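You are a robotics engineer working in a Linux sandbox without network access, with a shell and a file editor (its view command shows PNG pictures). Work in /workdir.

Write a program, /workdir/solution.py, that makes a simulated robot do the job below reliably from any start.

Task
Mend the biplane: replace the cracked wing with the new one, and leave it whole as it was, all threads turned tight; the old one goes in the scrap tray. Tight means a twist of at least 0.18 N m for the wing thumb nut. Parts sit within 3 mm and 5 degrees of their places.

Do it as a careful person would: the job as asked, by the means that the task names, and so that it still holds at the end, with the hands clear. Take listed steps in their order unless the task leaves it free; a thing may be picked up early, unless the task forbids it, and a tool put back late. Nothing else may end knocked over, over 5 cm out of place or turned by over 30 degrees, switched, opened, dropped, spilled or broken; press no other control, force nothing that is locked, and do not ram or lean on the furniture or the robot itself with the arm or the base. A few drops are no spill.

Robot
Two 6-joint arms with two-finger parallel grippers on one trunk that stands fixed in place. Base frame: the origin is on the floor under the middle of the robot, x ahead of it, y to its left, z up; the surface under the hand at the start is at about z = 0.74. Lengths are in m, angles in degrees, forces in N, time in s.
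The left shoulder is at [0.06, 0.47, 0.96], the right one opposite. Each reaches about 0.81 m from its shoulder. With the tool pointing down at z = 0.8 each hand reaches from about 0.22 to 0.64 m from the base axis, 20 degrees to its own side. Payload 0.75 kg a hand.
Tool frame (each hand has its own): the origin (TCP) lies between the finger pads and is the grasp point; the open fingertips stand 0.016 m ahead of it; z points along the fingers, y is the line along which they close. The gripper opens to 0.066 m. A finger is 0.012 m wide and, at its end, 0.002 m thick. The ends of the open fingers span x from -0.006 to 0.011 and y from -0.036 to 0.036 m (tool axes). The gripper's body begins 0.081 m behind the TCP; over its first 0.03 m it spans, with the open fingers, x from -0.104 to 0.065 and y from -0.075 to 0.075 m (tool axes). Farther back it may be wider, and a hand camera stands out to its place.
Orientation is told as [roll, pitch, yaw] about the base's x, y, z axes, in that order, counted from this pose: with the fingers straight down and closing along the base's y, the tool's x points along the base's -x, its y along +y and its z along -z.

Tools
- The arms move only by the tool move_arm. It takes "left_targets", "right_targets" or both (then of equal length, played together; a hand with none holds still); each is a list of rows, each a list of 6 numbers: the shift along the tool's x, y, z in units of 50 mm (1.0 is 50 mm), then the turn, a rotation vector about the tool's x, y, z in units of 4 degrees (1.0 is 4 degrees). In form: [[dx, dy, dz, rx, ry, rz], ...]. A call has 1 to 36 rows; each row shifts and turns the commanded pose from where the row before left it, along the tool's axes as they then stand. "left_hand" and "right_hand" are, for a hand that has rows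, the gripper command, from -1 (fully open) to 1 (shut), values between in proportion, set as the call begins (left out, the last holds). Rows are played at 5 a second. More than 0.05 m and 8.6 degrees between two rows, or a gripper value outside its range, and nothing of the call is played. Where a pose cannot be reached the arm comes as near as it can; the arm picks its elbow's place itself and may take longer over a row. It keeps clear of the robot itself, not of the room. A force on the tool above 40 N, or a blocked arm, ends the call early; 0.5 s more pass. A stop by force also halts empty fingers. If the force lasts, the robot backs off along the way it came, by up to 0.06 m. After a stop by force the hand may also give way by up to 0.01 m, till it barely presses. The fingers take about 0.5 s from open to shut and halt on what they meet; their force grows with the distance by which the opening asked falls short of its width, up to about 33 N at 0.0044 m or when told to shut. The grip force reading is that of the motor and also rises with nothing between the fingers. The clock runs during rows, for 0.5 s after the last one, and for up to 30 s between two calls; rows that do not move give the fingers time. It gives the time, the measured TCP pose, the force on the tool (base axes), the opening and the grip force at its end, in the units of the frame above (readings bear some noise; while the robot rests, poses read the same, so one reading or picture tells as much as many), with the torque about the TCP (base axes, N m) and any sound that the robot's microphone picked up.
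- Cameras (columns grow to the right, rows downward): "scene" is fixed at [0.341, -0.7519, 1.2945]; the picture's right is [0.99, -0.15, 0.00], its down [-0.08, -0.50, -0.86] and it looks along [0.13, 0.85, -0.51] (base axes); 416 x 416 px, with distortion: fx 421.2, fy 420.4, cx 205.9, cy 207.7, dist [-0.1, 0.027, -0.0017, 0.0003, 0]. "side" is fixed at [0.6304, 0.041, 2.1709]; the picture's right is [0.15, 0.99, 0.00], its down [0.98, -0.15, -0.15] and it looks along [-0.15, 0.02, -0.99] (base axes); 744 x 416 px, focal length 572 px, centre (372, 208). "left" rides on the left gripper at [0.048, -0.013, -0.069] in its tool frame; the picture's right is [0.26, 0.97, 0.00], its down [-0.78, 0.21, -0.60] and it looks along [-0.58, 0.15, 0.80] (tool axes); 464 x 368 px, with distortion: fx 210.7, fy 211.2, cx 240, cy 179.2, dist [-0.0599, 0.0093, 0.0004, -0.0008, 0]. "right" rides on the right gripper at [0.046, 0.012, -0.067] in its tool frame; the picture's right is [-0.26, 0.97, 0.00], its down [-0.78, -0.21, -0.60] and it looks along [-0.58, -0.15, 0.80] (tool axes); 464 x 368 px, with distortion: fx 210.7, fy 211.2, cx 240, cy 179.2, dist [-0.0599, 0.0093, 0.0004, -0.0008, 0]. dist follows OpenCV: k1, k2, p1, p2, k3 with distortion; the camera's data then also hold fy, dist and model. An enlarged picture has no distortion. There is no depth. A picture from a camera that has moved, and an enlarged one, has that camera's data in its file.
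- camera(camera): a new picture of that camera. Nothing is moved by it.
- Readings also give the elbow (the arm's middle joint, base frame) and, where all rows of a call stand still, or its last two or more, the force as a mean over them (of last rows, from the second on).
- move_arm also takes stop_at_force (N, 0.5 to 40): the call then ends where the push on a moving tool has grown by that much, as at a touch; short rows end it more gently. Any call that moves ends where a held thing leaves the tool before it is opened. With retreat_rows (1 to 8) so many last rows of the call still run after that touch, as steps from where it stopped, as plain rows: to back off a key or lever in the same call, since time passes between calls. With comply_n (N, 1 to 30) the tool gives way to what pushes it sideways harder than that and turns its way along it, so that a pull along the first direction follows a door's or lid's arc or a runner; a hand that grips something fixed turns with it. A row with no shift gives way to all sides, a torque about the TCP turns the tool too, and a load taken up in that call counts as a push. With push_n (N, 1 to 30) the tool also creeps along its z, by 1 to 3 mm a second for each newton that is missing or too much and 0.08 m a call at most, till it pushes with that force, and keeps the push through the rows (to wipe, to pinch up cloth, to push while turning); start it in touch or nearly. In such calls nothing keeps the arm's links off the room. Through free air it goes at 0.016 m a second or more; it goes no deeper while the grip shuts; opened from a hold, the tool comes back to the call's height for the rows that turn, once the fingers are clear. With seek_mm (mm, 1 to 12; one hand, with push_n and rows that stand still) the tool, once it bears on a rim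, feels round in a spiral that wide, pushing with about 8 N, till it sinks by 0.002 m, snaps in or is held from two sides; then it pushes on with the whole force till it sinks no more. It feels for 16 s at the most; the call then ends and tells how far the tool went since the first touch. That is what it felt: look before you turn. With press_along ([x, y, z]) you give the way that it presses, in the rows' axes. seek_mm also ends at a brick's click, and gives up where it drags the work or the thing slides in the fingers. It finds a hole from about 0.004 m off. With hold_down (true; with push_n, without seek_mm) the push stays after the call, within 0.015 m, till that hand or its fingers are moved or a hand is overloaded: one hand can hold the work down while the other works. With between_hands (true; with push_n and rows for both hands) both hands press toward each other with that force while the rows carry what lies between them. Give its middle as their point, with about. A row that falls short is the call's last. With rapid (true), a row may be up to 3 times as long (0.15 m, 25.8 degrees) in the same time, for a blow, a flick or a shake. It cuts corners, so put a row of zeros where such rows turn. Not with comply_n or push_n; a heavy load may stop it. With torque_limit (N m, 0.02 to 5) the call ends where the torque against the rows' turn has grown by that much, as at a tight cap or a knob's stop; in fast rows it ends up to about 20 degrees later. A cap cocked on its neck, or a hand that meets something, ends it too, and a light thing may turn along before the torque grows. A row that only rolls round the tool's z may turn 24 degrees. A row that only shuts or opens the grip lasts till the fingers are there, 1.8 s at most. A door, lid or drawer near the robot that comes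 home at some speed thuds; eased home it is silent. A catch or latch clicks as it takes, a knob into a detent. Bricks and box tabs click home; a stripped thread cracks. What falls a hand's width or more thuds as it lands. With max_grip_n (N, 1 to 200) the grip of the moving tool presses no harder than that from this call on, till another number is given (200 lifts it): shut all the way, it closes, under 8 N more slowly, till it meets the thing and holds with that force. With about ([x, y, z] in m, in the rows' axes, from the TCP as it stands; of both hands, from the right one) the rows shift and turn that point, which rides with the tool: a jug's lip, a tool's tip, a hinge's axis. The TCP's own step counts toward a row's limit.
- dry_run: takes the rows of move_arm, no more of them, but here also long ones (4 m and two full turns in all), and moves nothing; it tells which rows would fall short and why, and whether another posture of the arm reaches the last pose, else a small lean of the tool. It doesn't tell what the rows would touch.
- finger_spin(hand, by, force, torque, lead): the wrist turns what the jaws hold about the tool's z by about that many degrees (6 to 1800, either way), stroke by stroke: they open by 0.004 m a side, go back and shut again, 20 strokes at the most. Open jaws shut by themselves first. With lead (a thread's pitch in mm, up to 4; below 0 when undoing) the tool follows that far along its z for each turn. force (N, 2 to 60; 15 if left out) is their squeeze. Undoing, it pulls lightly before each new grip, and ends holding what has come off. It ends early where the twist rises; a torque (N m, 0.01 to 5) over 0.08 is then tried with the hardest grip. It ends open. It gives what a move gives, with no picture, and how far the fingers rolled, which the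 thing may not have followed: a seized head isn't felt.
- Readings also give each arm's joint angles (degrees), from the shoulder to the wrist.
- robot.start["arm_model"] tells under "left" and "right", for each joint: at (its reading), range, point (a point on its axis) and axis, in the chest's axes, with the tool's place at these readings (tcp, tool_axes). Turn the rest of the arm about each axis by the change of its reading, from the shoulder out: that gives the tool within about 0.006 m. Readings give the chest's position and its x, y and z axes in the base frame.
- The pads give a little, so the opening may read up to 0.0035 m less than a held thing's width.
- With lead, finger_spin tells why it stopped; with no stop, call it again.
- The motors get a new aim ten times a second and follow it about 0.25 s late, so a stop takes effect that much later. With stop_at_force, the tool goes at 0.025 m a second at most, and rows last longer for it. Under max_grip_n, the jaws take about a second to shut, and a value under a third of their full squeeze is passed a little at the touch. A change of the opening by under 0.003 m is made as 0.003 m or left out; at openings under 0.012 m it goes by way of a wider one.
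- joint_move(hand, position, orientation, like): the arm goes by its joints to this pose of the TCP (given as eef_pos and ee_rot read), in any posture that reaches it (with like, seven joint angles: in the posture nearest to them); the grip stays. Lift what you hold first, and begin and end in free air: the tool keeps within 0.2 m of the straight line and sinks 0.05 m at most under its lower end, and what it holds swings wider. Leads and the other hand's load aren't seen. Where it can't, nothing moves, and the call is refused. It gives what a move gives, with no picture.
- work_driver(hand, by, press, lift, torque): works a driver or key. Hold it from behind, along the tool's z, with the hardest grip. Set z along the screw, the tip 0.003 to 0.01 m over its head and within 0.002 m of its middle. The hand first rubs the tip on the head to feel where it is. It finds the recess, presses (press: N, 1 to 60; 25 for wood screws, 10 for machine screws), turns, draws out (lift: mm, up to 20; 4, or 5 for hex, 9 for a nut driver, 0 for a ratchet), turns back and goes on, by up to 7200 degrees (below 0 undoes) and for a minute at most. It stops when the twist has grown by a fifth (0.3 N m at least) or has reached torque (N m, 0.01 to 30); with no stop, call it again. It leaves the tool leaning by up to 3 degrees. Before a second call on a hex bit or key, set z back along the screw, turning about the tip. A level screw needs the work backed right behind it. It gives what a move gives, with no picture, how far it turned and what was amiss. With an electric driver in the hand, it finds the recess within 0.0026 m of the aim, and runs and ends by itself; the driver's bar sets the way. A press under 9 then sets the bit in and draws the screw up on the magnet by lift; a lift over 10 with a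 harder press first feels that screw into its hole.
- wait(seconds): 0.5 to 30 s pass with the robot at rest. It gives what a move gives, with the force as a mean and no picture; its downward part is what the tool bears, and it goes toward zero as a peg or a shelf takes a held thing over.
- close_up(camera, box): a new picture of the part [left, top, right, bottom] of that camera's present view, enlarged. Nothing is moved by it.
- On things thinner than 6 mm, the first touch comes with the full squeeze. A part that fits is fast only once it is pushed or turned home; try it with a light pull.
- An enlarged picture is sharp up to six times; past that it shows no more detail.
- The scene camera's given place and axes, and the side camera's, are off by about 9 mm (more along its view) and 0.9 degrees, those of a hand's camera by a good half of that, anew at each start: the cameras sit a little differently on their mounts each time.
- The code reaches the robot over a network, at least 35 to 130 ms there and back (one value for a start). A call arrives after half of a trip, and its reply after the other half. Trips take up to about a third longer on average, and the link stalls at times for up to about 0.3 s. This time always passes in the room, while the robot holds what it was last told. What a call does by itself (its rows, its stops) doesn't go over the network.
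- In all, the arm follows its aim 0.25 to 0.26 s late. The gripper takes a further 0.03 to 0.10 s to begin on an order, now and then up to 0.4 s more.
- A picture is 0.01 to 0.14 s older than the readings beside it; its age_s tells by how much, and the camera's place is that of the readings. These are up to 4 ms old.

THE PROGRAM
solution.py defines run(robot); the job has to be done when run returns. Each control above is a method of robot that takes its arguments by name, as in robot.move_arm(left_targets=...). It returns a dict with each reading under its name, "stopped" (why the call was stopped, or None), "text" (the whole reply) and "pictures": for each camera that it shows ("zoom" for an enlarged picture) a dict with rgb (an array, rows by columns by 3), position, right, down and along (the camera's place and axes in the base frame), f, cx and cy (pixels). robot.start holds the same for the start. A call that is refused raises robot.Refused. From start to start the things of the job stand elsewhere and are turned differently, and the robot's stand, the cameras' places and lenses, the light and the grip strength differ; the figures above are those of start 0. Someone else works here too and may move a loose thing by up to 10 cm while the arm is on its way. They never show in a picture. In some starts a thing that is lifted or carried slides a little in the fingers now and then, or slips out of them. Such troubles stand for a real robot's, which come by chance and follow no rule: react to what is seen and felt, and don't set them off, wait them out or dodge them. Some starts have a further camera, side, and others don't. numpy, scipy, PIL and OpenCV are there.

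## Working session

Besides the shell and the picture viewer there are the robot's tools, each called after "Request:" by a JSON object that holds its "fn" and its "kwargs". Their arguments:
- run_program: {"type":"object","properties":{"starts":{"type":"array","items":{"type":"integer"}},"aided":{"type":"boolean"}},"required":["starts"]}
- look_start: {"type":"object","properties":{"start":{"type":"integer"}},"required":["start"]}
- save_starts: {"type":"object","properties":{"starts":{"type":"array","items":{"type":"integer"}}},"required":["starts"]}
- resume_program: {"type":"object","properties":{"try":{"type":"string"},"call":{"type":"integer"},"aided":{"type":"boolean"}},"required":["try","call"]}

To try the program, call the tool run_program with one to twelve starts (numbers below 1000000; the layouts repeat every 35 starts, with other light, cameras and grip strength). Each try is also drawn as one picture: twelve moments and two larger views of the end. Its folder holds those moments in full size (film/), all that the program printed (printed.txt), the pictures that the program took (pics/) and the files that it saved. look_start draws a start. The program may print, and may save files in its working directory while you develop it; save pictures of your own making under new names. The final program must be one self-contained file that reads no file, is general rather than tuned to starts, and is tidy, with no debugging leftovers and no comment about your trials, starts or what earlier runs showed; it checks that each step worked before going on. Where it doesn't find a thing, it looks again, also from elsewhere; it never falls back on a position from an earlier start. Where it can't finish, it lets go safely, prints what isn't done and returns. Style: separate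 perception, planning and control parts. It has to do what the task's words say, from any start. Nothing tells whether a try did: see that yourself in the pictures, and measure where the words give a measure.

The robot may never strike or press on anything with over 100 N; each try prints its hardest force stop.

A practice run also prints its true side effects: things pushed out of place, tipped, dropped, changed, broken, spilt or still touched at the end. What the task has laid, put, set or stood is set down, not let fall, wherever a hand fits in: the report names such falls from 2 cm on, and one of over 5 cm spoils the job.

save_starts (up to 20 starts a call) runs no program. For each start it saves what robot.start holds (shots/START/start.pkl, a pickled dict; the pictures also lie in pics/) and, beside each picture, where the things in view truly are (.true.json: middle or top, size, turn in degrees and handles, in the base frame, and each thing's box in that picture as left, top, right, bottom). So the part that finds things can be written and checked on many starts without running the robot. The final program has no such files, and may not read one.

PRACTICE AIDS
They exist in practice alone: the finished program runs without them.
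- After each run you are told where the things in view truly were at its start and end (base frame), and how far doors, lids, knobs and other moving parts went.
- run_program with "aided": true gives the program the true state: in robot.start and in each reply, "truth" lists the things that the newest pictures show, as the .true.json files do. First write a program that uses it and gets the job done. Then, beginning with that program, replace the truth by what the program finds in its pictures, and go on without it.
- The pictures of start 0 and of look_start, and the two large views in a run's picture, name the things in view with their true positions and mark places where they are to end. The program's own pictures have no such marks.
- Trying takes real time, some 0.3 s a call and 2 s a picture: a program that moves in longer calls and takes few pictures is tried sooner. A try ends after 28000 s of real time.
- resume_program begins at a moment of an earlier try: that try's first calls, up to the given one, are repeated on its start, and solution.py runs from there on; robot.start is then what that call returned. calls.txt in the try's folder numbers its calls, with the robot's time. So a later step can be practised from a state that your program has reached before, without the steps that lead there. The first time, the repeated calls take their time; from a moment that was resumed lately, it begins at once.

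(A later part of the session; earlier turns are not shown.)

```bash
cd /workdir && ls && wc -l src/* && cat src/a_geometry.py src/b_kit.py
```

```text
an.py
blob.py
blob.txt
build.sh
dev.py
e.py
kin.py
last.sh
lg.py
mont.py
old
pics
runs
shots
solution.py
src
start0
t1.py
t10.py
t11.py
t12.py
t13.py
t14.py
t15.py
t16.py
t17.py
t18.py
t19.py
t2.py
t3.py
t4.py
t5.py
t6.py
t7.py
t8.py
t9.py
tmp
vis0.py
xlib.py
   92 src/a_geometry.py
  229 src/b_kit.py
  153 src/c_vision.py
   90 src/d_map.py
  104 src/e_chart.py
  139 src/f_eyes.py
   64 src/g_arm.py
  209 src/h_hand.py
   31 src/z_dev.py
 1111 total
import cv2
import numpy as np
from scipy.ndimage import map_coordinates
from scipy.spatial import ConvexHull
from scipy.spatial.transform import Rotation

# =============================================================================
# Geometry helpers. Poses are 4x4 matrices, lengths metres, yaws degrees.
# =============================================================================

MM = 0.001
TOOL_DOWN = np.diag([-1.0, 1.0, -1.0])


def pose(rotation=None, position=(0.0, 0.0, 0.0)):
    matrix = np.eye(4)
    matrix[:3, 3] = position
    if rotation is not None:
        matrix[:3, :3] = rotation
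    return matrix


def shift(x=0.0, y=0.0, z=0.0):
    return pose(None, (x, y, z))


def turn(axis, degrees):
    return pose(Rotation.from_euler(axis, degrees, degrees=True).as_matrix())


def flat(x, y, z, yaw):
    """A level pose."""
    return shift(x, y, z) @ turn("z", yaw)


def down(x, y, z, yaw, lean=0.0):
    """A pose of the tool that points down, leaning about the line along which the fingers close."""
    return flat(x, y, z, yaw) @ turn("y", lean) @ pose(TOOL_DOWN)


def inverse(matrix):
    rotation = matrix[:3, :3].T
    return pose(rotation, -rotation @ matrix[:3, 3])


def apply(matrix, points):
    return np.asarray(points, float) @ matrix[:3, :3].T + matrix[:3, 3]


def from_vector(vector):
    """The pose of a shift and a rotation vector."""
    return pose(cv2.Rodrigues(np.array(vector[3:], float))[0], vector[:3])


def to_vector(matrix):
    return np.r_[matrix[:3, 3], Rotation.from_matrix(matrix[:3, :3]).as_rotvec()]


def difference(goal, now):
    """Shift and rotation vector from one pose to another, in base axes."""
    return np.r_[goal[:3, 3] - now[:3, 3], Rotation.from_matrix(goal[:3, :3] @ now[:3, :3].T).as_rotvec()]


def orthonormal(matrix):
    u, _, v = np.linalg.svd(matrix)
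    return u @ v


def yaw_of(matrix):
    return bearing(matrix[:2, 0])


def tilt_of(matrix):
    return float(np.degrees(np.arccos(np.clip(abs(matrix[2, 2]), 0.0, 1.0))))


def at_height(matrix, z):
    return shift(z=z - matrix[2, 3]) @ matrix


def bearing(vector):
    return float(np.degrees(np.arctan2(vector[1], vector[0])))


def wrap(degrees, period=360.0):
    return (degrees + period / 2) % period - period / 2


def norm(vector):
    return float(np.linalg.norm(vector))


# =============================================================================
# The kit: shapes of the things, in millimetres. A part's origin is the middle
# of the hole in its top face, with x along the wings' span and y to the tail.
# =============================================================================

TABLE = 0.74

# Weights of red, green and blue under which an edge shows best.
YELLOW, RED, BLUE = (0.4, 0.4, -0.8), (0.7, -0.9, 0.2), (-0.6, 0.0, 0.6)
SILVER, ORANGE, GREY = (-0.3, 0.0, 1.0), (1.0, -0.5, -0.5), (0.45, 0.35, 0.2)


def segment(a, b, side, colour, step=2.0, trim=0.8):
    """Samples of a straight edge: point, tangent, the side on which the colour is stronger, the colour."""
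    a, b = np.array(a, float), np.array(b, float)
    length = norm(b - a)
    tangent = (b - a) / length
    count = max(1, round((length - 2 * trim) / step))
    along = trim + (np.arange(count) + 0.5) / count * (length - 2 * trim)
    side = np.array(side, float) - tangent * (tangent @ side)
    return [np.r_[(a + tangent * d) * MM, tangent, side / norm(side), colour] for d in along]


def arc(radius, z, degrees, outward, colour):
    """Samples of a level circle about the origin."""
    return [np.r_[radius * c * MM, radius * s * MM, z * MM, -s, c, 0, outward * c, outward * s, 0, colour]
            for c, s in zip(np.cos(np.radians(degrees)), np.sin(np.radians(degrees)))]


def hole_edges(radius, colour, z=0.0):
    return arc(radius, z, np.arange(0, 360, 20), 1, colour)


def rounded(half_x, half_y, radius):
    """The corners of a rounded rectangle, counter-clockwise."""
    corners = []
    for quarter, (a, b) in enumerate(((1, 1), (-1, 1), (-1, -1), (1, -1))):
        for angle in np.radians(90 * quarter + np.array([0, 30, 60, 90])):
            corners.append((a * (half_x - radius) + radius * np.cos(angle), b * (half_y - radius) + radius * np.sin(angle)))
    return np.array(corners)


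def block(x, y, z):
    """The corners, in metres, of a box with these three ranges."""
    return np.array([(a, b, c) for a in x for b in y for c in z]) * MM


def outline_edges(outline, colour, step, z=0.0):
    """Samples of each side of a level, counter-clockwise polygon."""
    return [segment((*a, z), (*b, z), (a[1] - b[1], b[0] - a[0], 0), colour, step, 0.4)
            for a, b in zip(outline, np.roll(outline, -1, 0))]


def prism(outline, height):
    return np.array([(x, y, z) for x, y in outline for z in (0, -height)]) * MM


class Shape:
    """What a thing looks like: a level patch of its paint, the convex solids that it fills, and its edges."""

    def __init__(self, paint, patch, solids, samples=(), symmetry=180.0, patch_height=0.0):
        self.paint, self.patch, self.patch_height = paint, patch * MM, patch_height * MM
        self.solids, self.samples, self.symmetry = solids, np.array(samples), symmetry

    def edges(self, eye):
        """The edges that show from this point."""
        return self.samples

    def fine_yaws(self):
        """The turns to try round a good guess; a near-round thing may have any."""
        return np.arange(-15, 15, 3) if self.symmetry < 90 else (0, -1.5, 1.5, -3, 3)


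def wing_shape(half_span, strutted, cracked_at=np.inf):
    edges = hole_edges(3.3, YELLOW)
    for a in (1, -1):
        for b in (1, -1):
            edges += segment((0, b * 23, 0), (a * (half_span - 22), b * 23, 0), (0, -b, 0), YELLOW, step=3)
            middle = np.array([a * (half_span - 15), b * 8, 0])
            tip = [middle + 15 * np.array([a * np.cos(t), b * np.sin(t), 0]) for t in np.radians([0, 30, 60])]
            for p, q in zip(tip, tip[1:]):
                edges += segment(p, q, middle - p, YELLOW)
            if not strutted:
                edges += segment((a * (62 + b * 3.4), -12.4, 0), (a * (62 + b * 3.4), 12.4, 0), (a * b, 0, 0), YELLOW)
                edges += segment((a * 58.6, b * 12.4, 0), (a * 65.4, b * 12.4, 0), (0, b, 0), YELLOW)
        edges += segment((a * half_span, -8, 0), (a * half_span, 8, 0), (-a, 0, 0), YELLOW)
        for inset, side in ((21.7, -a), (13.5, a)):
            x = a * (half_span - inset)
            edges += segment((x, -20.5, 0), (x, 20.5, 0), (side, 0, 0), YELLOW)
    solids = [block((-half_span, half_span), (-23, 23), (-6, 0))]
    solids += [block((x - 3, x + 3), (-12, 12), (-48, -6)) for x in (-62, 62) if strutted]
    return Shape("yellow", rounded(half_span, 23, 15), solids, [edge for edge in edges if edge[0] < cracked_at * MM],
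                 symmetry=360.0 if np.isfinite(cracked_at) else 180.0)


def nut_shape():
    angles = np.radians(np.arange(0, 360, 30))
    knob = 14.05 * np.c_[np.cos(angles), np.sin(angles)]
    edges = sum(outline_edges(knob, YELLOW, 1.6), hole_edges(3.15, YELLOW))
    return Shape("yellow", knob, [prism(knob, 9)], edges, symmetry=30.0)


def tray_shape():
    rim = rounded(135, 60, 14)
    return Shape("orange", rim, [], sum(outline_edges(rim, ORANGE, 6), []))


class Cabin(Shape):
    """A block with a rounded top edge, known by its silhouette."""

    FILLET = 1.7 * MM

    def __init__(self):
        outline = rounded(12.1, 22.65, 4.1)
        super().__init__("red", outline, [prism(outline, 36)], hole_edges(3.0, RED, z=-1.6))
        self.tops, self.feet = (outline_edges(outline, RED, 1.5, z) for z in (0, -36))
        self.corners = [segment((*p, 0), (*p, -36), (*-p, 0), RED, 3, 3) for p in outline]

    def edges(self, eye):
        facing = [(eye - side[0][:3]) @ side[0][6:9] < 0 for side in self.tops]
        tops, others = [], list(self.samples)
        for k, faces_eye in enumerate(facing):
            tops += [] if faces_eye else self.tops[k]
            others += (self.feet[k] if faces_eye else []) + (self.corners[k] if faces_eye != facing[k - 1] else [])
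        tops = np.array(tops)
        outward = np.cross(tops[:, 3:6], eye - tops[:, :3])
        tops[:, :3] += self.FILLET * (tops[:, 6:9] - (0, 0, 1) + outward / np.linalg.norm(outward, axis=1)[:, None])
        return np.vstack([tops, others])


class Fuselage(Shape):
    """The origin is at the foot of the stud, on the floor of the notch that takes the lower wing."""

    def __init__(self):
        tailplane = np.array([(43, 112), (43, 127), (-43, 127), (-43, 112), (-9, 100), (9, 100)])
        solids = [block((-9, 9), (-56, -23.5), (-10, 21.8)), block((-9, 9), (23.5, 98), (-10, 21.8)),
                  block((-9, 9), (105, 132), (10, 50)), block((-3, 3), (-3, 3), (0, 59)),
                  block((-36, 36), (-65, -57), (5, 25)), block((-55, 55), (-51, 100), (-58, -46))]
        super().__init__("yellow", tailplane, solids, symmetry=360.0, patch_height=17.6)
        self.flanks = {}
        for s in (1, -1):
            x, tops = s * 8.9, ((-50, -26), (26, 92))
            near, far = segment((x, -21, 0), (x, 21, 0), (0, 0, -1), BLUE), []
            for front, back in tops:
                near += segment((x, front, 21.8), (x, back, 21.8), (s, 0, -1), BLUE)
                far += segment((x, front, 21.8), (x, back, 21.8), (s, 0, 0), GREY, step=4)
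            for y in (-23.5, 23.5):
                near += segment((x, y, 3), (x, y, 20), (0, y, 0), BLUE, step=1.5)
            tail = segment((s * 24, 127.2, 17.6), (s * 38, 127.2, 17.6), (0, -1, 0), YELLOW, step=1.5)
            tail += segment((s * 16, 102.7, 17.6), (s * 37, 110.5, 17.6), (0, 1, 0), YELLOW)
            tail += segment((s * 43.5, 113, 17.6), (s * 43.5, 121, 17.6), (-s, 0, 0), YELLOW)
            self.flanks[s] = near, far, tail

    def edges(self, eye):
        edges = []
        for s, (near, far, tail) in self.flanks.items():
            edges += tail + (near if s * eye[0] > 20 * MM else far if s * eye[0] < 9 * MM else [])
        toward, fan = bearing(eye), np.linspace(-75, 75, 9)
        edges += arc(3, 49, toward + fan, -1, SILVER) + arc(3, 57.8, toward + 180 + fan, -1, SILVER)
        for angle in np.radians([toward - 90, toward + 90]):
            rim = 3 * np.array([np.cos(angle), np.sin(angle), 0])
            edges += segment(rim + (0, 0, 49), rim + (0, 0, 57), -rim, SILVER, step=1.0)
        return np.array(edges)


class Fingers:
    """The fingers at an opening, in the tool's frame."""

    LINES = (((8.52, 2.51, 15.0), (13.19, 12.45, -8.0), (1, 0.3, 0.3), 2.0),
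             ((8.0, 0.05, 16.06), (-1.0, -0.1, 15.9), (0, -1, 0.3), 1.0),
             ((-2.47, 0.19, 13.0), (-21.63, 5.55, -40.0), (-0.5, -1, 0.3), 3.0))
    CORNERS = ((8.5, 0, 16), (8.5, 2.5, 16), (-2, 0, 16), (-2, 2.5, 16), (20, 26, -40), (20, 60, -50),
               (-30, 7, -62), (-30, 60, -62), (-22, 5, -40))

    def __init__(self, opening):
        self.samples, self.solids = [], []
        gap = np.array([0, opening / MM / 2, 0])
        for mirror in np.array([(1, 1, 1), (1, -1, 1)]):
            self.solids.append((self.CORNERS + gap) * mirror * MM)
            for a, b, side, step in self.LINES:
                self.samples += segment((a + gap) * mirror, (b + gap) * mirror, side * mirror, GREY, step, 0.5)

    def edges(self, eye):
        return np.array(self.samples)


class Thing:
    """A thing of the job, with the height of its origin and the thing, if any, on which it is mounted."""

    def __init__(self, name, shape, level):
        self.name, self.shape, self.level, self.carrier = name, shape, level, None


class Part(Thing):
    """A thing that goes on the stud, with its top at `seat` above the table and a hole `bore` long.

    It is held across `width`, with the TCP `aside` from its hole and `rise` above its top.
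    """

    def __init__(self, name, shape, seat, height, bore, width, aside, rise):
        super().__init__(name, shape, TABLE + seat * MM)
        self.seat = self.level
        self.height, self.bore, self.width, self.aside, self.rise = np.array([height, bore, width, aside, rise]) * MM


STUD_TIP, NOTCH_FLOOR, FUSELAGE_TOP = TABLE + 0.117, TABLE + 0.058, TABLE + 0.080
REST_TOP, TRAY_RIM, TRAY_FLOOR = TABLE + 0.014, TABLE + 0.022, TABLE + 0.004


class Kit:
    def __init__(self):
        self.plane = Thing("biplane", Fuselage(), NOTCH_FLOOR)
        self.tray = Thing("scrap tray", tray_shape(), TRAY_RIM)
        self.old_wing = Part("cracked wing", wing_shape(100, False, cracked_at=38), 64, 6, 6, 46, 28, 7)
        self.new_wing = Part("new wing", wing_shape(100, False), 64, 6, 6, 46, 28, 7)
        self.cabin = Part("cabin", Cabin(), 100, 36, 36, 45, 3, 1)
        self.upper_wing = Part("upper wing", wing_shape(112, True), 106, 48, 6, 46, 24, 6)
        self.nut = Part("thumb nut", nut_shape(), 119, 13, 13, 28, 0, 6.5)
        self.parts = [self.old_wing, self.new_wing, self.cabin, self.upper_wing, self.nut]
        self.things = [self.plane, self.tray] + self.parts
        self.new_wing.level = REST_TOP + self.new_wing.height
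        for part in (self.old_wing, self.cabin, self.upper_wing, self.nut):
            part.carrier = self.plane

    def mounted(self):
        """The parts on the plane, from the bottom up."""
        return [part for part in self.parts if part.carrier is self.plane]
```

```bash
cd /workdir && cat src/c_vision.py src/d_map.py
```

```text
# =============================================================================
# Perception: pictures, and fitting a shape's edges to them
# =============================================================================

PIXEL_NOISE = 0.7
NUDGES = [from_vector(1e-6 * row) for row in np.eye(6)]


class View:
    """One picture with its lens model, and the solids that hide parts of the scene in it."""

    def __init__(self, picture):
        self.rgb = np.asarray(picture["rgb"], np.float32)
        self.height, self.width = self.rgb.shape[:2]
        self.focal = np.array([picture["f"], picture.get("fy", picture["f"])], float)
        self.centre = np.array([picture["cx"], picture["cy"]], float) - 0.5
        self.distortion = np.array(picture.get("dist", np.zeros(5)), float)
        axes = np.array([picture["right"], picture["down"], picture["along"]], float).T
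        self.given = pose(orthonormal(axes), picture["position"])
        self.screens = []
        self._blurred = {}

    def project(self, points):
        """Pixels of points given in the camera's frame."""
        depth = np.maximum(points[..., 2], 1e-3)
        x, y = points[..., 0] / depth, points[..., 1] / depth
        k1, k2, p1, p2, k3 = self.distortion
        r2 = np.minimum(x * x + y * y, 2.5)
        gain = 1 + r2 * (k1 + r2 * (k2 + r2 * k3))
        u = x * gain + 2 * p1 * x * y + p2 * (r2 + 2 * x * x)
        v = y * gain + p1 * (r2 + 2 * y * y) + 2 * p2 * x * y
        return np.stack([u, v], -1) * self.focal + self.centre

    def blurred(self, sigma):
        if sigma not in self._blurred:
            self._blurred[sigma] = cv2.GaussianBlur(self.rgb, (0, 0), sigma)
        return self._blurred[sigma]

    def colours(self, pixels, sigma):
        image, where = self.blurred(sigma), [pixels[..., 1], pixels[..., 0]]
        return np.stack([map_coordinates(image[..., c], where, order=1, mode="nearest") for c in range(3)], -1)

    def indices(self, pixels):
        return (np.clip(np.rint(pixels[..., 1]), 0, self.height - 1).astype(int),
                np.clip(np.rint(pixels[..., 0]), 0, self.width - 1).astype(int))

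    def screen_off(self, solids):
        """Take these convex solids, given in the camera's frame, to hide what lies behind them."""
        self.screens = [ConvexHull(corners).equations - (0, 0, 0, 1.2 * MM) for corners in solids]

    def shows(self, points):
        pixels = self.project(points)
        shown = (pixels > 2).all(-1) & (pixels < (self.width - 3, self.height - 3)).all(-1)
        shown &= (points[..., 2] > 0.01) & (np.linalg.norm(points[..., :2], axis=-1) < 1.6 * points[..., 2])
        short_of_point = 1 - 3 * MM / np.linalg.norm(points, axis=-1)
        for faces in self.screens:
            slope = points @ faces[:, :3].T + 1e-12
            crossing = -faces[:, 3] / slope
            enters = np.where(slope < 0, crossing, 0.0).max(-1)
            leaves = np.where(slope > 0, crossing, 1.0).min(-1)
            shown &= enters >= np.minimum(leaves, short_of_point)
        return shown


def find_edges(view, edges, placed, reach, sigma):
    """Look along each sample's normal for its edge: the pixels, the normals, and which were found."""
    points, rotation = apply(placed, edges[:, :3]), placed[:3, :3]
    pixels = view.project(points)
    tangents = view.project(points + 1e-4 * edges[:, 3:6] @ rotation.T) - pixels
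    normals = np.c_[-tangents[:, 1], tangents[:, 0]]
    normals /= np.linalg.norm(normals, axis=1)[:, None] + 1e-12
    sides = view.project(points + 1e-4 * edges[:, 6:9] @ rotation.T) - pixels
    normals *= np.where((sides * normals).sum(1) < 0, -1.0, 1.0)[:, None]
    steps = np.arange(-reach - 1, reach + 1.01, 0.5)
    profile = (view.colours(pixels[:, None] + steps[:, None] * normals[:, None], sigma) * edges[:, None, 9:12]).sum(-1)
    slope, steps = profile[:, 2:] - profile[:, :-2], steps[1:-1]
    best = 1 + np.argmax(slope[:, 1:-1] * (1 - 0.3 * (steps[1:-1] / reach) ** 2), 1)
    before, peak, after = (slope[np.arange(len(best)), best + k] for k in (-1, 0, 1))
    offset = steps[best] + 0.25 * np.clip((before - after) / np.minimum(before - 2 * peak + after, -1e-6), -2, 2)
    found = (peak > 3.0 / max(sigma, 1.0)) & (peak >= before) & (peak >= after)
    return pixels + offset[:, None] * normals, normals, found


def shown_edges(view, shape, placed):
    edges = shape.edges(inverse(placed)[:3, 3])
    return edges[view.shows(apply(placed, edges[:, :3]))]


class Fit:
    """A shape's pose in a camera's frame, and how well the picture bears it out along x and along y."""

    def __init__(self, placed, information, edges, matched):
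        self.placed, self.information, self.matched = placed, information, int(matched.sum())
        groups = [abs(edges[:, 3 + axis]) < 0.7 for axis in (0, 1)]
        self.share = min(matched[group].sum() / (group.sum() + 3) for group in groups)
        self.good = self.share > 0.55 and self.matched >= 25


def fit_edges(view, shape, guess, spread, prior=None, reaches=(8, 4, 2.5, 2, 2)):
    """Move a shape, within about `spread` of `prior` in its own axes, till its edges lie on those in the view."""
    prior = guess if prior is None else prior
    stiffness = 1 / np.asarray(spread, float) ** 2
    placed = guess
    for reach in reaches:
        edges = shown_edges(view, shape, placed)
        pixels, normals, found = find_edges(view, edges, placed, reach, 1.5 if reach > 6 else 1.0 if reach > 3 else 0.7)

        def residuals(at):
            return ((view.project(apply(at, edges[:, :3])) - pixels) * normals).sum(1)

        for iteration in range(4):
            error = residuals(placed)
            jacobian = np.stack([(residuals(placed @ nudge) - error) / 1e-6 for nudge in NUDGES], 1)
            scale = max(reach * 0.5 ** (iteration + 1), 0.35)
            weight = found / (1 + (error / scale) ** 2) ** 2 / PIXEL_NOISE ** 2
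            information = jacobian.T @ (jacobian * weight[:, None])
            pull = jacobian.T @ (weight * error) + stiffness * to_vector(inverse(prior) @ placed)
            placed = placed @ from_vector(-np.linalg.solve(information + np.diag(stiffness), pull))
    return Fit(placed, information, edges, found & (abs(residuals(placed)) < 0.8))


def search_edges(view, shape, guess, shifts, yaws=(0.0,), gap=2 * MM):
    """The best of a grid of shifts and yaws of a shape, by the contrast across its edges."""
    edges = shown_edges(view, shape, guess)
    edges = edges[::max(1, len(edges) // 100)]
    size = gap * view.focal[0] / max(norm(guess[:3, 3]), 0.05)
    image = view.blurred(round(max(0.7, 0.4 * size), 1))
    best_score, best = -np.inf, guess
    for yaw in yaws:
        turned = turn("z", yaw)
        points = apply(turned, edges[:, :3])[None] + shifts[:, None]
        across = gap * apply(turned, edges[:, 6:9])
        strong, weak = (image[view.indices(view.project(apply(guess, points + s * across)))] for s in (1, -1))
        scores = np.clip(((strong - weak) * edges[:, 9:12]).sum(-1), -30, 40).sum(1)
        k = int(np.argmax(scores))
        if scores[k] > best_score:
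            best_score, best = scores[k], guess @ shift(*shifts[k]) @ turned
    return best


def grid(radius, step, heights=(0.0,)):
    line = np.arange(-round(radius / step), round(radius / step) + 1) * step
    return np.array([(x, y, z) for x in line for y in line for z in heights])


def find_mount(view, opening, nominal):
    """Where a hand's camera truly sits in its tool's frame, from the outline of the fingers."""
    fingers = Fingers(opening)
    guess = search_edges(view, fingers, inverse(nominal), grid(14 * MM, MM, np.arange(-15, 16, 3) * MM), gap=MM)
    fit = fit_edges(view, fingers, guess, [0.02] * 3 + [0.005] * 3, reaches=(5, 3, 2, 2))
    return inverse(fit.placed)


# =============================================================================
# Perception: where the things are, and how far the arms' readings are off
# =============================================================================

SIDES = ("left", "right")
ARM_DOUBT = np.r_[np.radians([0.7, 1.0, 1.2, 2.0, 2.0, 2.0]), [0.0008] * 3, np.radians([0.5, 0.5, 0.5])]
SIGHTING_NOISE = np.r_[[0.00025] * 3, np.radians([0.15, 0.15, 0.1])]
DRIFT_PER_METRE = 0.25


class Map:
    """A Kalman filter over the errors of both arms and the places (x, y, yaw) of the things.

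    The place of a mounted part counts from the thing that carries it.
    """

    def __init__(self, things):
        self.slots = {side: np.arange(12) + 12 * k for k, side in enumerate(SIDES)}
        self.slots.update({thing: np.arange(3) + 24 + 3 * k for k, thing in enumerate(things)})
        self.state = np.zeros(24 + 3 * len(things))
        self.covariance = np.diag(np.r_[ARM_DOUBT, ARM_DOUBT, np.zeros(3 * len(things))] ** 2)
        self.known, self.last_seen_from = [], {}

    def arm_errors(self, side):
        return self.state[self.slots[side]]

    def put(self, thing, place, doubt=0.03, yaw_doubt=15.0):
        """Enter a thing, forgetting what was known of it."""
        slot = self.slots[thing]
        self.state[slot] = place[0, 3], place[1, 3], np.radians(yaw_of(place))
        self.covariance[slot, :] = self.covariance[:, slot] = 0
        self.loosen(thing, doubt, yaw_doubt)
        if thing not in self.known:
            self.known.append(thing)

    def forget(self, thing):
        if thing in self.known:
            self.known.remove(thing)

    def loosen(self, thing, doubt, yaw_doubt):
        """The thing may have shifted and turned by about this much."""
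        slot = self.slots[thing]
        self.covariance[slot, slot] += np.array([doubt, doubt, np.radians(yaw_doubt)]) ** 2

    def offset(self, thing, state=None):
        x, y, yaw = (self.state if state is None else state)[self.slots[thing]]
        return flat(x, y, 0.0, np.degrees(yaw))

    def place(self, thing, state=None):
        base = self.offset(thing.carrier, state) if thing.carrier else np.eye(4)
        return base @ self.offset(thing, state) @ shift(z=thing.level)

    def seen_in(self, shot, thing, state=None):
        """The thing's pose in the frame of the camera that took a snapshot."""
        state = self.state if state is None else state
        return inverse(shot.camera(state[self.slots[shot.side]])) @ self.place(thing, state)

    def drift(self, shot):
        """An arm's errors change as it goes to another posture."""
        arm, here = self.slots[shot.side], shot.camera(np.zeros(12))
        way = difference(here, self.last_seen_from.get(shot.side, here))
        self.last_seen_from[shot.side] = here
        self.covariance[arm, arm] += (ARM_DOUBT * DRIFT_PER_METRE * (norm(way[:3]) + 0.1 * norm(way[3:]))) ** 2

    def update(self, shot, thing, fit, most_surprise):
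        """Take in a sighting of a level thing, unless it is too far from what was expected."""
        self.drift(shot)
        noise = np.linalg.inv(fit.information + np.eye(6)) + np.diag(SIGHTING_NOISE ** 2)
        involved = np.concatenate([self.slots[key] for key in (shot.side, thing, thing.carrier) if key])

        def miss(state):
            return to_vector(inverse(fit.placed) @ self.seen_in(shot, thing, state))

        state = self.state
        for _ in range(3):
            error, jacobian = miss(state), np.zeros((6, len(state)))
            for k in involved:
                jacobian[:, k] = (miss(state + 1e-6 * np.eye(len(state))[k]) - error) / 1e-6
            innovation = -error - jacobian @ (self.state - state)
            spread = jacobian @ self.covariance @ jacobian.T + noise
            gain = self.covariance @ jacobian.T @ np.linalg.inv(spread)
            state = self.state + gain @ innovation
        surprise = innovation @ np.linalg.solve(spread, innovation)
        trace("update", thing.name, fit.matched, round(fit.share, 2), innovation * S6, round(surprise, 1))  #DEV
        if surprise > most_surprise:
            return False
        self.state, self.covariance = state, self.covariance - gain @ spread @ gain.T
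        return True
```

```bash
cd /workdir && cat src/e_chart.py src/f_eyes.py
```

```text
# =============================================================================
# Perception: the table from above, by colour
# =============================================================================

CELL = 4 * MM
CELLS = np.stack(np.meshgrid(np.arange(0.10, 0.92, CELL), np.arange(-0.80, 0.88, CELL), indexing="ij"), -1)
UNSEEN, OTHER, BARE, PALE = 0, 1, 2, 3
PAINTS = {"yellow": 4, "red": 5, "orange": 6}


def classify(view):
    """Sort the pixels by their colour, taking that of the table in the same picture as the measure."""
    red, green, blue = np.moveaxis(view.blurred(0.7), -1, 0)
    hue, saturation = (green - blue) / np.maximum(red - blue, 1), (red - blue) / np.maximum(red, 1)
    brown = (red > 60) & (hue > 0.3) & (hue < 0.5) & (saturation > 0.25) & (saturation < 0.62)
    labels = np.full(red.shape, OTHER, np.uint8)
    if brown.sum() < 500:
        return labels
    hue, saturation, light = hue - np.median(hue[brown]), saturation - np.median(saturation[brown]), red / np.median(red[brown])
    labels[(abs(hue) < 0.055) & (abs(saturation) < 0.12) & (light > 0.55) & (light < 1.4)] = BARE
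    labels[(saturation < -0.2) & (light > 0.85)] = PALE
    vivid = (saturation > 0.12) & (light > 0.6)
    labels[vivid & (hue > 0.15)] = PAINTS["yellow"]
    labels[vivid & (hue < -0.22)] = PAINTS["red"]
    labels[vivid & (hue >= -0.22) & (hue < -0.03) & (saturation > 0.18)] = PAINTS["orange"]
    return labels


def stencil(polygon, yaw, margin=0.0):
    """A polygon, turned and widened, as a kernel of cells about its origin."""
    half = int((np.linalg.norm(polygon, axis=1).max() + 0.03) / CELL)
    corners = polygon @ turn("z", yaw)[:2, :2].T / CELL + half
    fine = np.zeros((4 * (2 * half + 1),) * 2, np.uint8)
    corners = np.rint(4 * corners[:, ::-1] + 1.5).astype(np.int32)
    cv2.fillPoly(fine, [corners], 1)
    if margin:
        cv2.polylines(fine, [corners], True, 1, int(8 * margin / CELL))
    return cv2.resize(fine.astype(np.float32), None, fx=0.25, fy=0.25, interpolation=cv2.INTER_AREA)


class Snapshot:
    """A picture from a hand's camera, with the posture in which it was taken."""

    def __init__(self, hand):
        self.hand, self.side, self.joints = hand, hand.side, hand.joints()
        self.fingers = [apply(inverse(hand.mount), solid) for solid in Fingers(hand.reading("width")).solids]
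        self.load, self.load_pose = hand.load, hand.load_pose
        self.view = hand.link.picture(hand.side)
        self._labels = None

    def camera(self, errors=None):
        return self.hand.pose(errors, self.joints) @ self.hand.mount

    def own_solids(self):
        """The fingers and what they hold, in the camera's frame."""
        held = self.load.shape.solids if self.load else []
        return self.fingers + [apply(inverse(self.hand.mount) @ self.load_pose, solid) for solid in held]

    def chart(self, z):
        """The colour that shows at each cell of a level plane."""
        if self._labels is None:
            self._labels = classify(self.view)
        camera = self.camera()
        points = apply(inverse(camera), np.dstack([CELLS, np.full(CELLS.shape[:2], z)]))
        near = np.linalg.norm(points, axis=-1) < 2.8 * (camera[2, 3] - z)
        labels = self._labels[self.view.indices(self.view.project(points[near]))]
        chart = np.full(near.shape, UNSEEN, np.uint8)
        chart[near] = np.where(self.view.shows(points[near]), labels, UNSEEN)
        return chart


def find_patches(chart, shape, count=2):
    """Where the shape's patch of paint stands out from its surroundings: score, x, y and yaw of the best places."""
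    painted = chart == PAINTS[shape.paint]
    inside = np.where(painted, 1.0, np.where(chart == UNSEEN, 0.0, -0.6)).astype(np.float32)
    around = np.select([painted | (chart == PALE), chart == BARE, chart == OTHER], [-1.0, 1.0, 0.5]).astype(np.float32)
    yaws, scores = np.arange(0.0, shape.symmetry, 6.0), []
    for yaw in yaws:
        body = stencil(shape.patch, yaw)
        ring = stencil(shape.patch, yaw, 12 * MM) - stencil(shape.patch, yaw, 3 * MM)
        fill = cv2.filter2D(inside, -1, body / body.sum(), borderType=cv2.BORDER_CONSTANT)
        frame = cv2.filter2D(around, -1, ring / ring.sum(), borderType=cv2.BORDER_CONSTANT)
        scores.append(np.where(fill > 0.25, fill + frame, 0.0))
    best, best_yaw = np.max(scores, 0), yaws[np.argmax(scores, 0)]
    found = []
    while len(found) < count and best.max() > 0.6:
        cell = np.unravel_index(np.argmax(best), best.shape)
        found.append((float(best[cell]), *CELLS[cell], best_yaw[cell]))
        best[np.linalg.norm(CELLS - CELLS[cell], axis=-1) < 0.05] = 0
    return found


def chart_heights(charts):
    """A rough height above the table for each cell: none where it shows bare, much where something pale stands."""
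    charts = np.array(charts)
    bare = ((charts == BARE).sum(0) > 0.45 * (charts != UNSEEN).sum(0)).astype(np.uint8)
    for operation, size in ((cv2.MORPH_CLOSE, 3), (cv2.MORPH_OPEN, 7)):
        bare = cv2.morphologyEx(bare, operation, np.ones((size, size), np.uint8))
    pale = ((charts == PALE).any(0) & (bare == 0)).astype(np.uint8)
    for operation, size in ((cv2.MORPH_OPEN, 3), (cv2.MORPH_CLOSE, 21)):
        pale = cv2.morphologyEx(pale, operation, np.ones((size, size), np.uint8))
    return np.where(pale > 0, 0.3, np.where(bare > 0, 0.0, 0.03)).astype(np.float32)


# =============================================================================
# Perception: finding the things in snapshots
# =============================================================================

FREE_SPREAD = [0.02] * 3 + [0.08] * 3
HELD_SPREAD = [0.004, 0.002, 0.004, 0.015, 0.03, 0.1]


class Eyes:
    """Keeps the map in step with what the hands' cameras show."""

    def __init__(self, kit, world):
        self.kit, self.world = kit, world

    def screen(self, shot, but=()):
        """Mark what the hand and the known things hide in a snapshot."""
        others = [apply(self.world.seen_in(shot, thing), solid)
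                  for thing in self.world.known if thing not in but for solid in thing.shape.solids]
        shot.view.screen_off(shot.own_solids() + others)

    def fit_near(self, shot, shape, guess, radius):
        """The fit of a shape that lies within `radius` of a guess."""
        if radius > 5 * MM:
            step = max(radius / 8, 2 * MM)
            guess = search_edges(shot.view, shape, guess, grid(radius, step, (-2 * step, 0, 2 * step)), np.arange(-8, 9, 2), step)
        guess = search_edges(shot.view, shape, guess, grid(3 * MM, MM), shape.fine_yaws(), 1.5 * MM)
        return fit_edges(shot.view, shape, guess, FREE_SPREAD, reaches=(6, 4, 2.5, 2, 2))

    def take_in(self, shot, thing, fit):
        if self.world.update(shot, thing, fit, most_surprise=25):
            return True
        self.world.loosen(thing.carrier or thing, 0.02, 10.0)
        self.world.loosen(thing, 0.0, 2.0)
        return self.world.update(shot, thing, fit, most_surprise=60)

    def sight(self, shot, thing):
        """Measure a thing that is about where the map has it; tells whether it was there, upright and at its level."""
        self.screen(shot, but=[thing])
        guess = self.world.seen_in(shot, thing)
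        if len(shown_edges(shot.view, thing.shape, guess)) < 30:
            return False
        for radius in (0.0, 0.016):
            fit = self.fit_near(shot, thing.shape, guess, radius)
            if fit.good:
                return self.take_in(shot, thing, fit)
        trace("no sight", thing.name, fit.matched, round(fit.share, 2))  #DEV
        return False

    def top_wing(self):
        wings = [part for part in self.kit.mounted() if part not in (self.kit.cabin, self.kit.nut)]
        return wings[-1] if wings else None

    def sight_plane(self, shot):
        wing = self.top_wing()
        seen = wing is not None and self.sight(shot, wing)
        return self.sight(shot, self.kit.plane) or seen

    def sight_any(self, shot, thing):
        """Measure a thing; a mounted part goes by the plane."""
        if thing is self.kit.plane or thing.carrier:
            return self.sight_plane(shot)
        return self.sight(shot, thing)

    def sight_load(self, shot):
        """Measure how the held part sits in the fingers; tells whether that could be seen."""
        hand, view = shot.hand, shot.view
        shape, prior = hand.load.shape, inverse(hand.mount) @ hand.load_pose
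        view.screen_off(shot.fingers)
        slides = np.array([(x, 0, z) for x in np.arange(-10, 10.5, 1.25) for z in np.arange(-6, 6.5, 1.5)]) * MM
        for shifts, pitches in ((np.zeros((1, 3)), [0]), (slides, [0, 4, -4, 8, -8, 14, -14])):
            for pitch in pitches:
                tipped = prior @ turn("y", pitch)
                guess = search_edges(view, shape, tipped, shifts, shape.fine_yaws(), 1.5 * MM)
                fit = fit_edges(view, shape, guess, HELD_SPREAD, tipped, reaches=(6, 4, 2.5, 2, 2))
                if fit.good:
                    trace("load", hand.load.name, fit.matched, round(fit.share, 2), to_vector(inverse(prior) @ fit.placed) * S6)  #DEV
                    hand.load_pose = shot.load_pose = hand.mount @ fit.placed
                    return True
        trace("no load sight", hand.load.name, fit.matched, round(fit.share, 2))  #DEV
        return False

    def guesses(self, shots, thing, but):
        """Snapshots with a pose of the thing in each that its colour suggests, the likeliest first."""
        found = []
        for shot in shots:
            self.screen(shot, but)
            chart = shot.chart(thing.level + thing.shape.patch_height)
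            for score, x, y, yaw in find_patches(chart, thing.shape):
                found.append((score, shot, inverse(shot.camera()) @ flat(x, y, thing.level, yaw)))
        return [(shot, guess) for _, shot, guess in sorted(found, key=lambda entry: -entry[0])]

    def locate(self, shots, thing):
        """Find a thing anywhere in these snapshots and enter it in the map; tells whether it was found."""
        root = thing.carrier or thing
        group = [root] + self.kit.mounted() * (root is self.kit.plane)
        mark = (self.top_wing() if root is self.kit.plane else None) or root
        before = self.world.place(root) if root in self.world.known else None
        for shot, guess in self.guesses(shots, mark, but=group):
            self.screen(shot, but=group)
            flips = (0, 180) if mark.shape.symmetry == 360 else (0,)
            fit = max((self.fit_near(shot, mark.shape, guess @ turn("z", flip), 0.016) for flip in flips), key=lambda f: f.share)
            trace("guess", mark.name, (shot.camera() @ guess)[:3, 3] * 1000, fit.matched, round(fit.share, 2))  #DEV
            if not fit.good:
                continue
            place = shot.camera() @ fit.placed
            if mark is not root:
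                place = self.facing(shot, fit.placed) @ inverse(self.world.offset(mark))
            elif before is not None:
                twist = yaw_of(before) - yaw_of(place)
                place = place @ turn("z", twist - wrap(twist, root.shape.symmetry))
            self.world.put(root, place, 0.1, 30.0)
            fit.placed = fit.placed @ turn("z", nearest_turn(self.world.seen_in(shot, mark), fit.placed, mark.shape.symmetry))
            if self.world.update(shot, mark, fit, most_surprise=60):
                return True
        if before is not None:
            self.world.put(root, before)
        return False

    def facing(self, shot, wing):
        """The pose of a mounted wing, turned so that its y points to the plane's tail."""
        plane, drop = self.kit.plane, shift(z=self.kit.plane.level - self.top_wing().level)
        shot.view.screen_off(shot.own_solids() + [apply(wing, solid) for solid in self.top_wing().shape.solids])
        options = [wing @ turn("z", flip) for flip in (0, 180)]
        fits = [self.fit_near(shot, plane.shape, option @ drop, 0.0) for option in options]
        trace("facing", [(f.matched, round(f.share, 2)) for f in fits])  #DEV
        return shot.camera() @ options[int(np.argmax([fit.matched for fit in fits]))]

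    def table_heights(self, shots):
        for shot in shots:
            self.screen(shot)
        return chart_heights([shot.chart(TABLE) for shot in shots])


def nearest_turn(wanted, actual, symmetry):
    """The multiple of `symmetry` by which to turn a pose about its z so that it comes nearest to another."""
    twist = yaw_of(inverse(actual) @ wanted)
    return twist - wrap(twist, symmetry)
```

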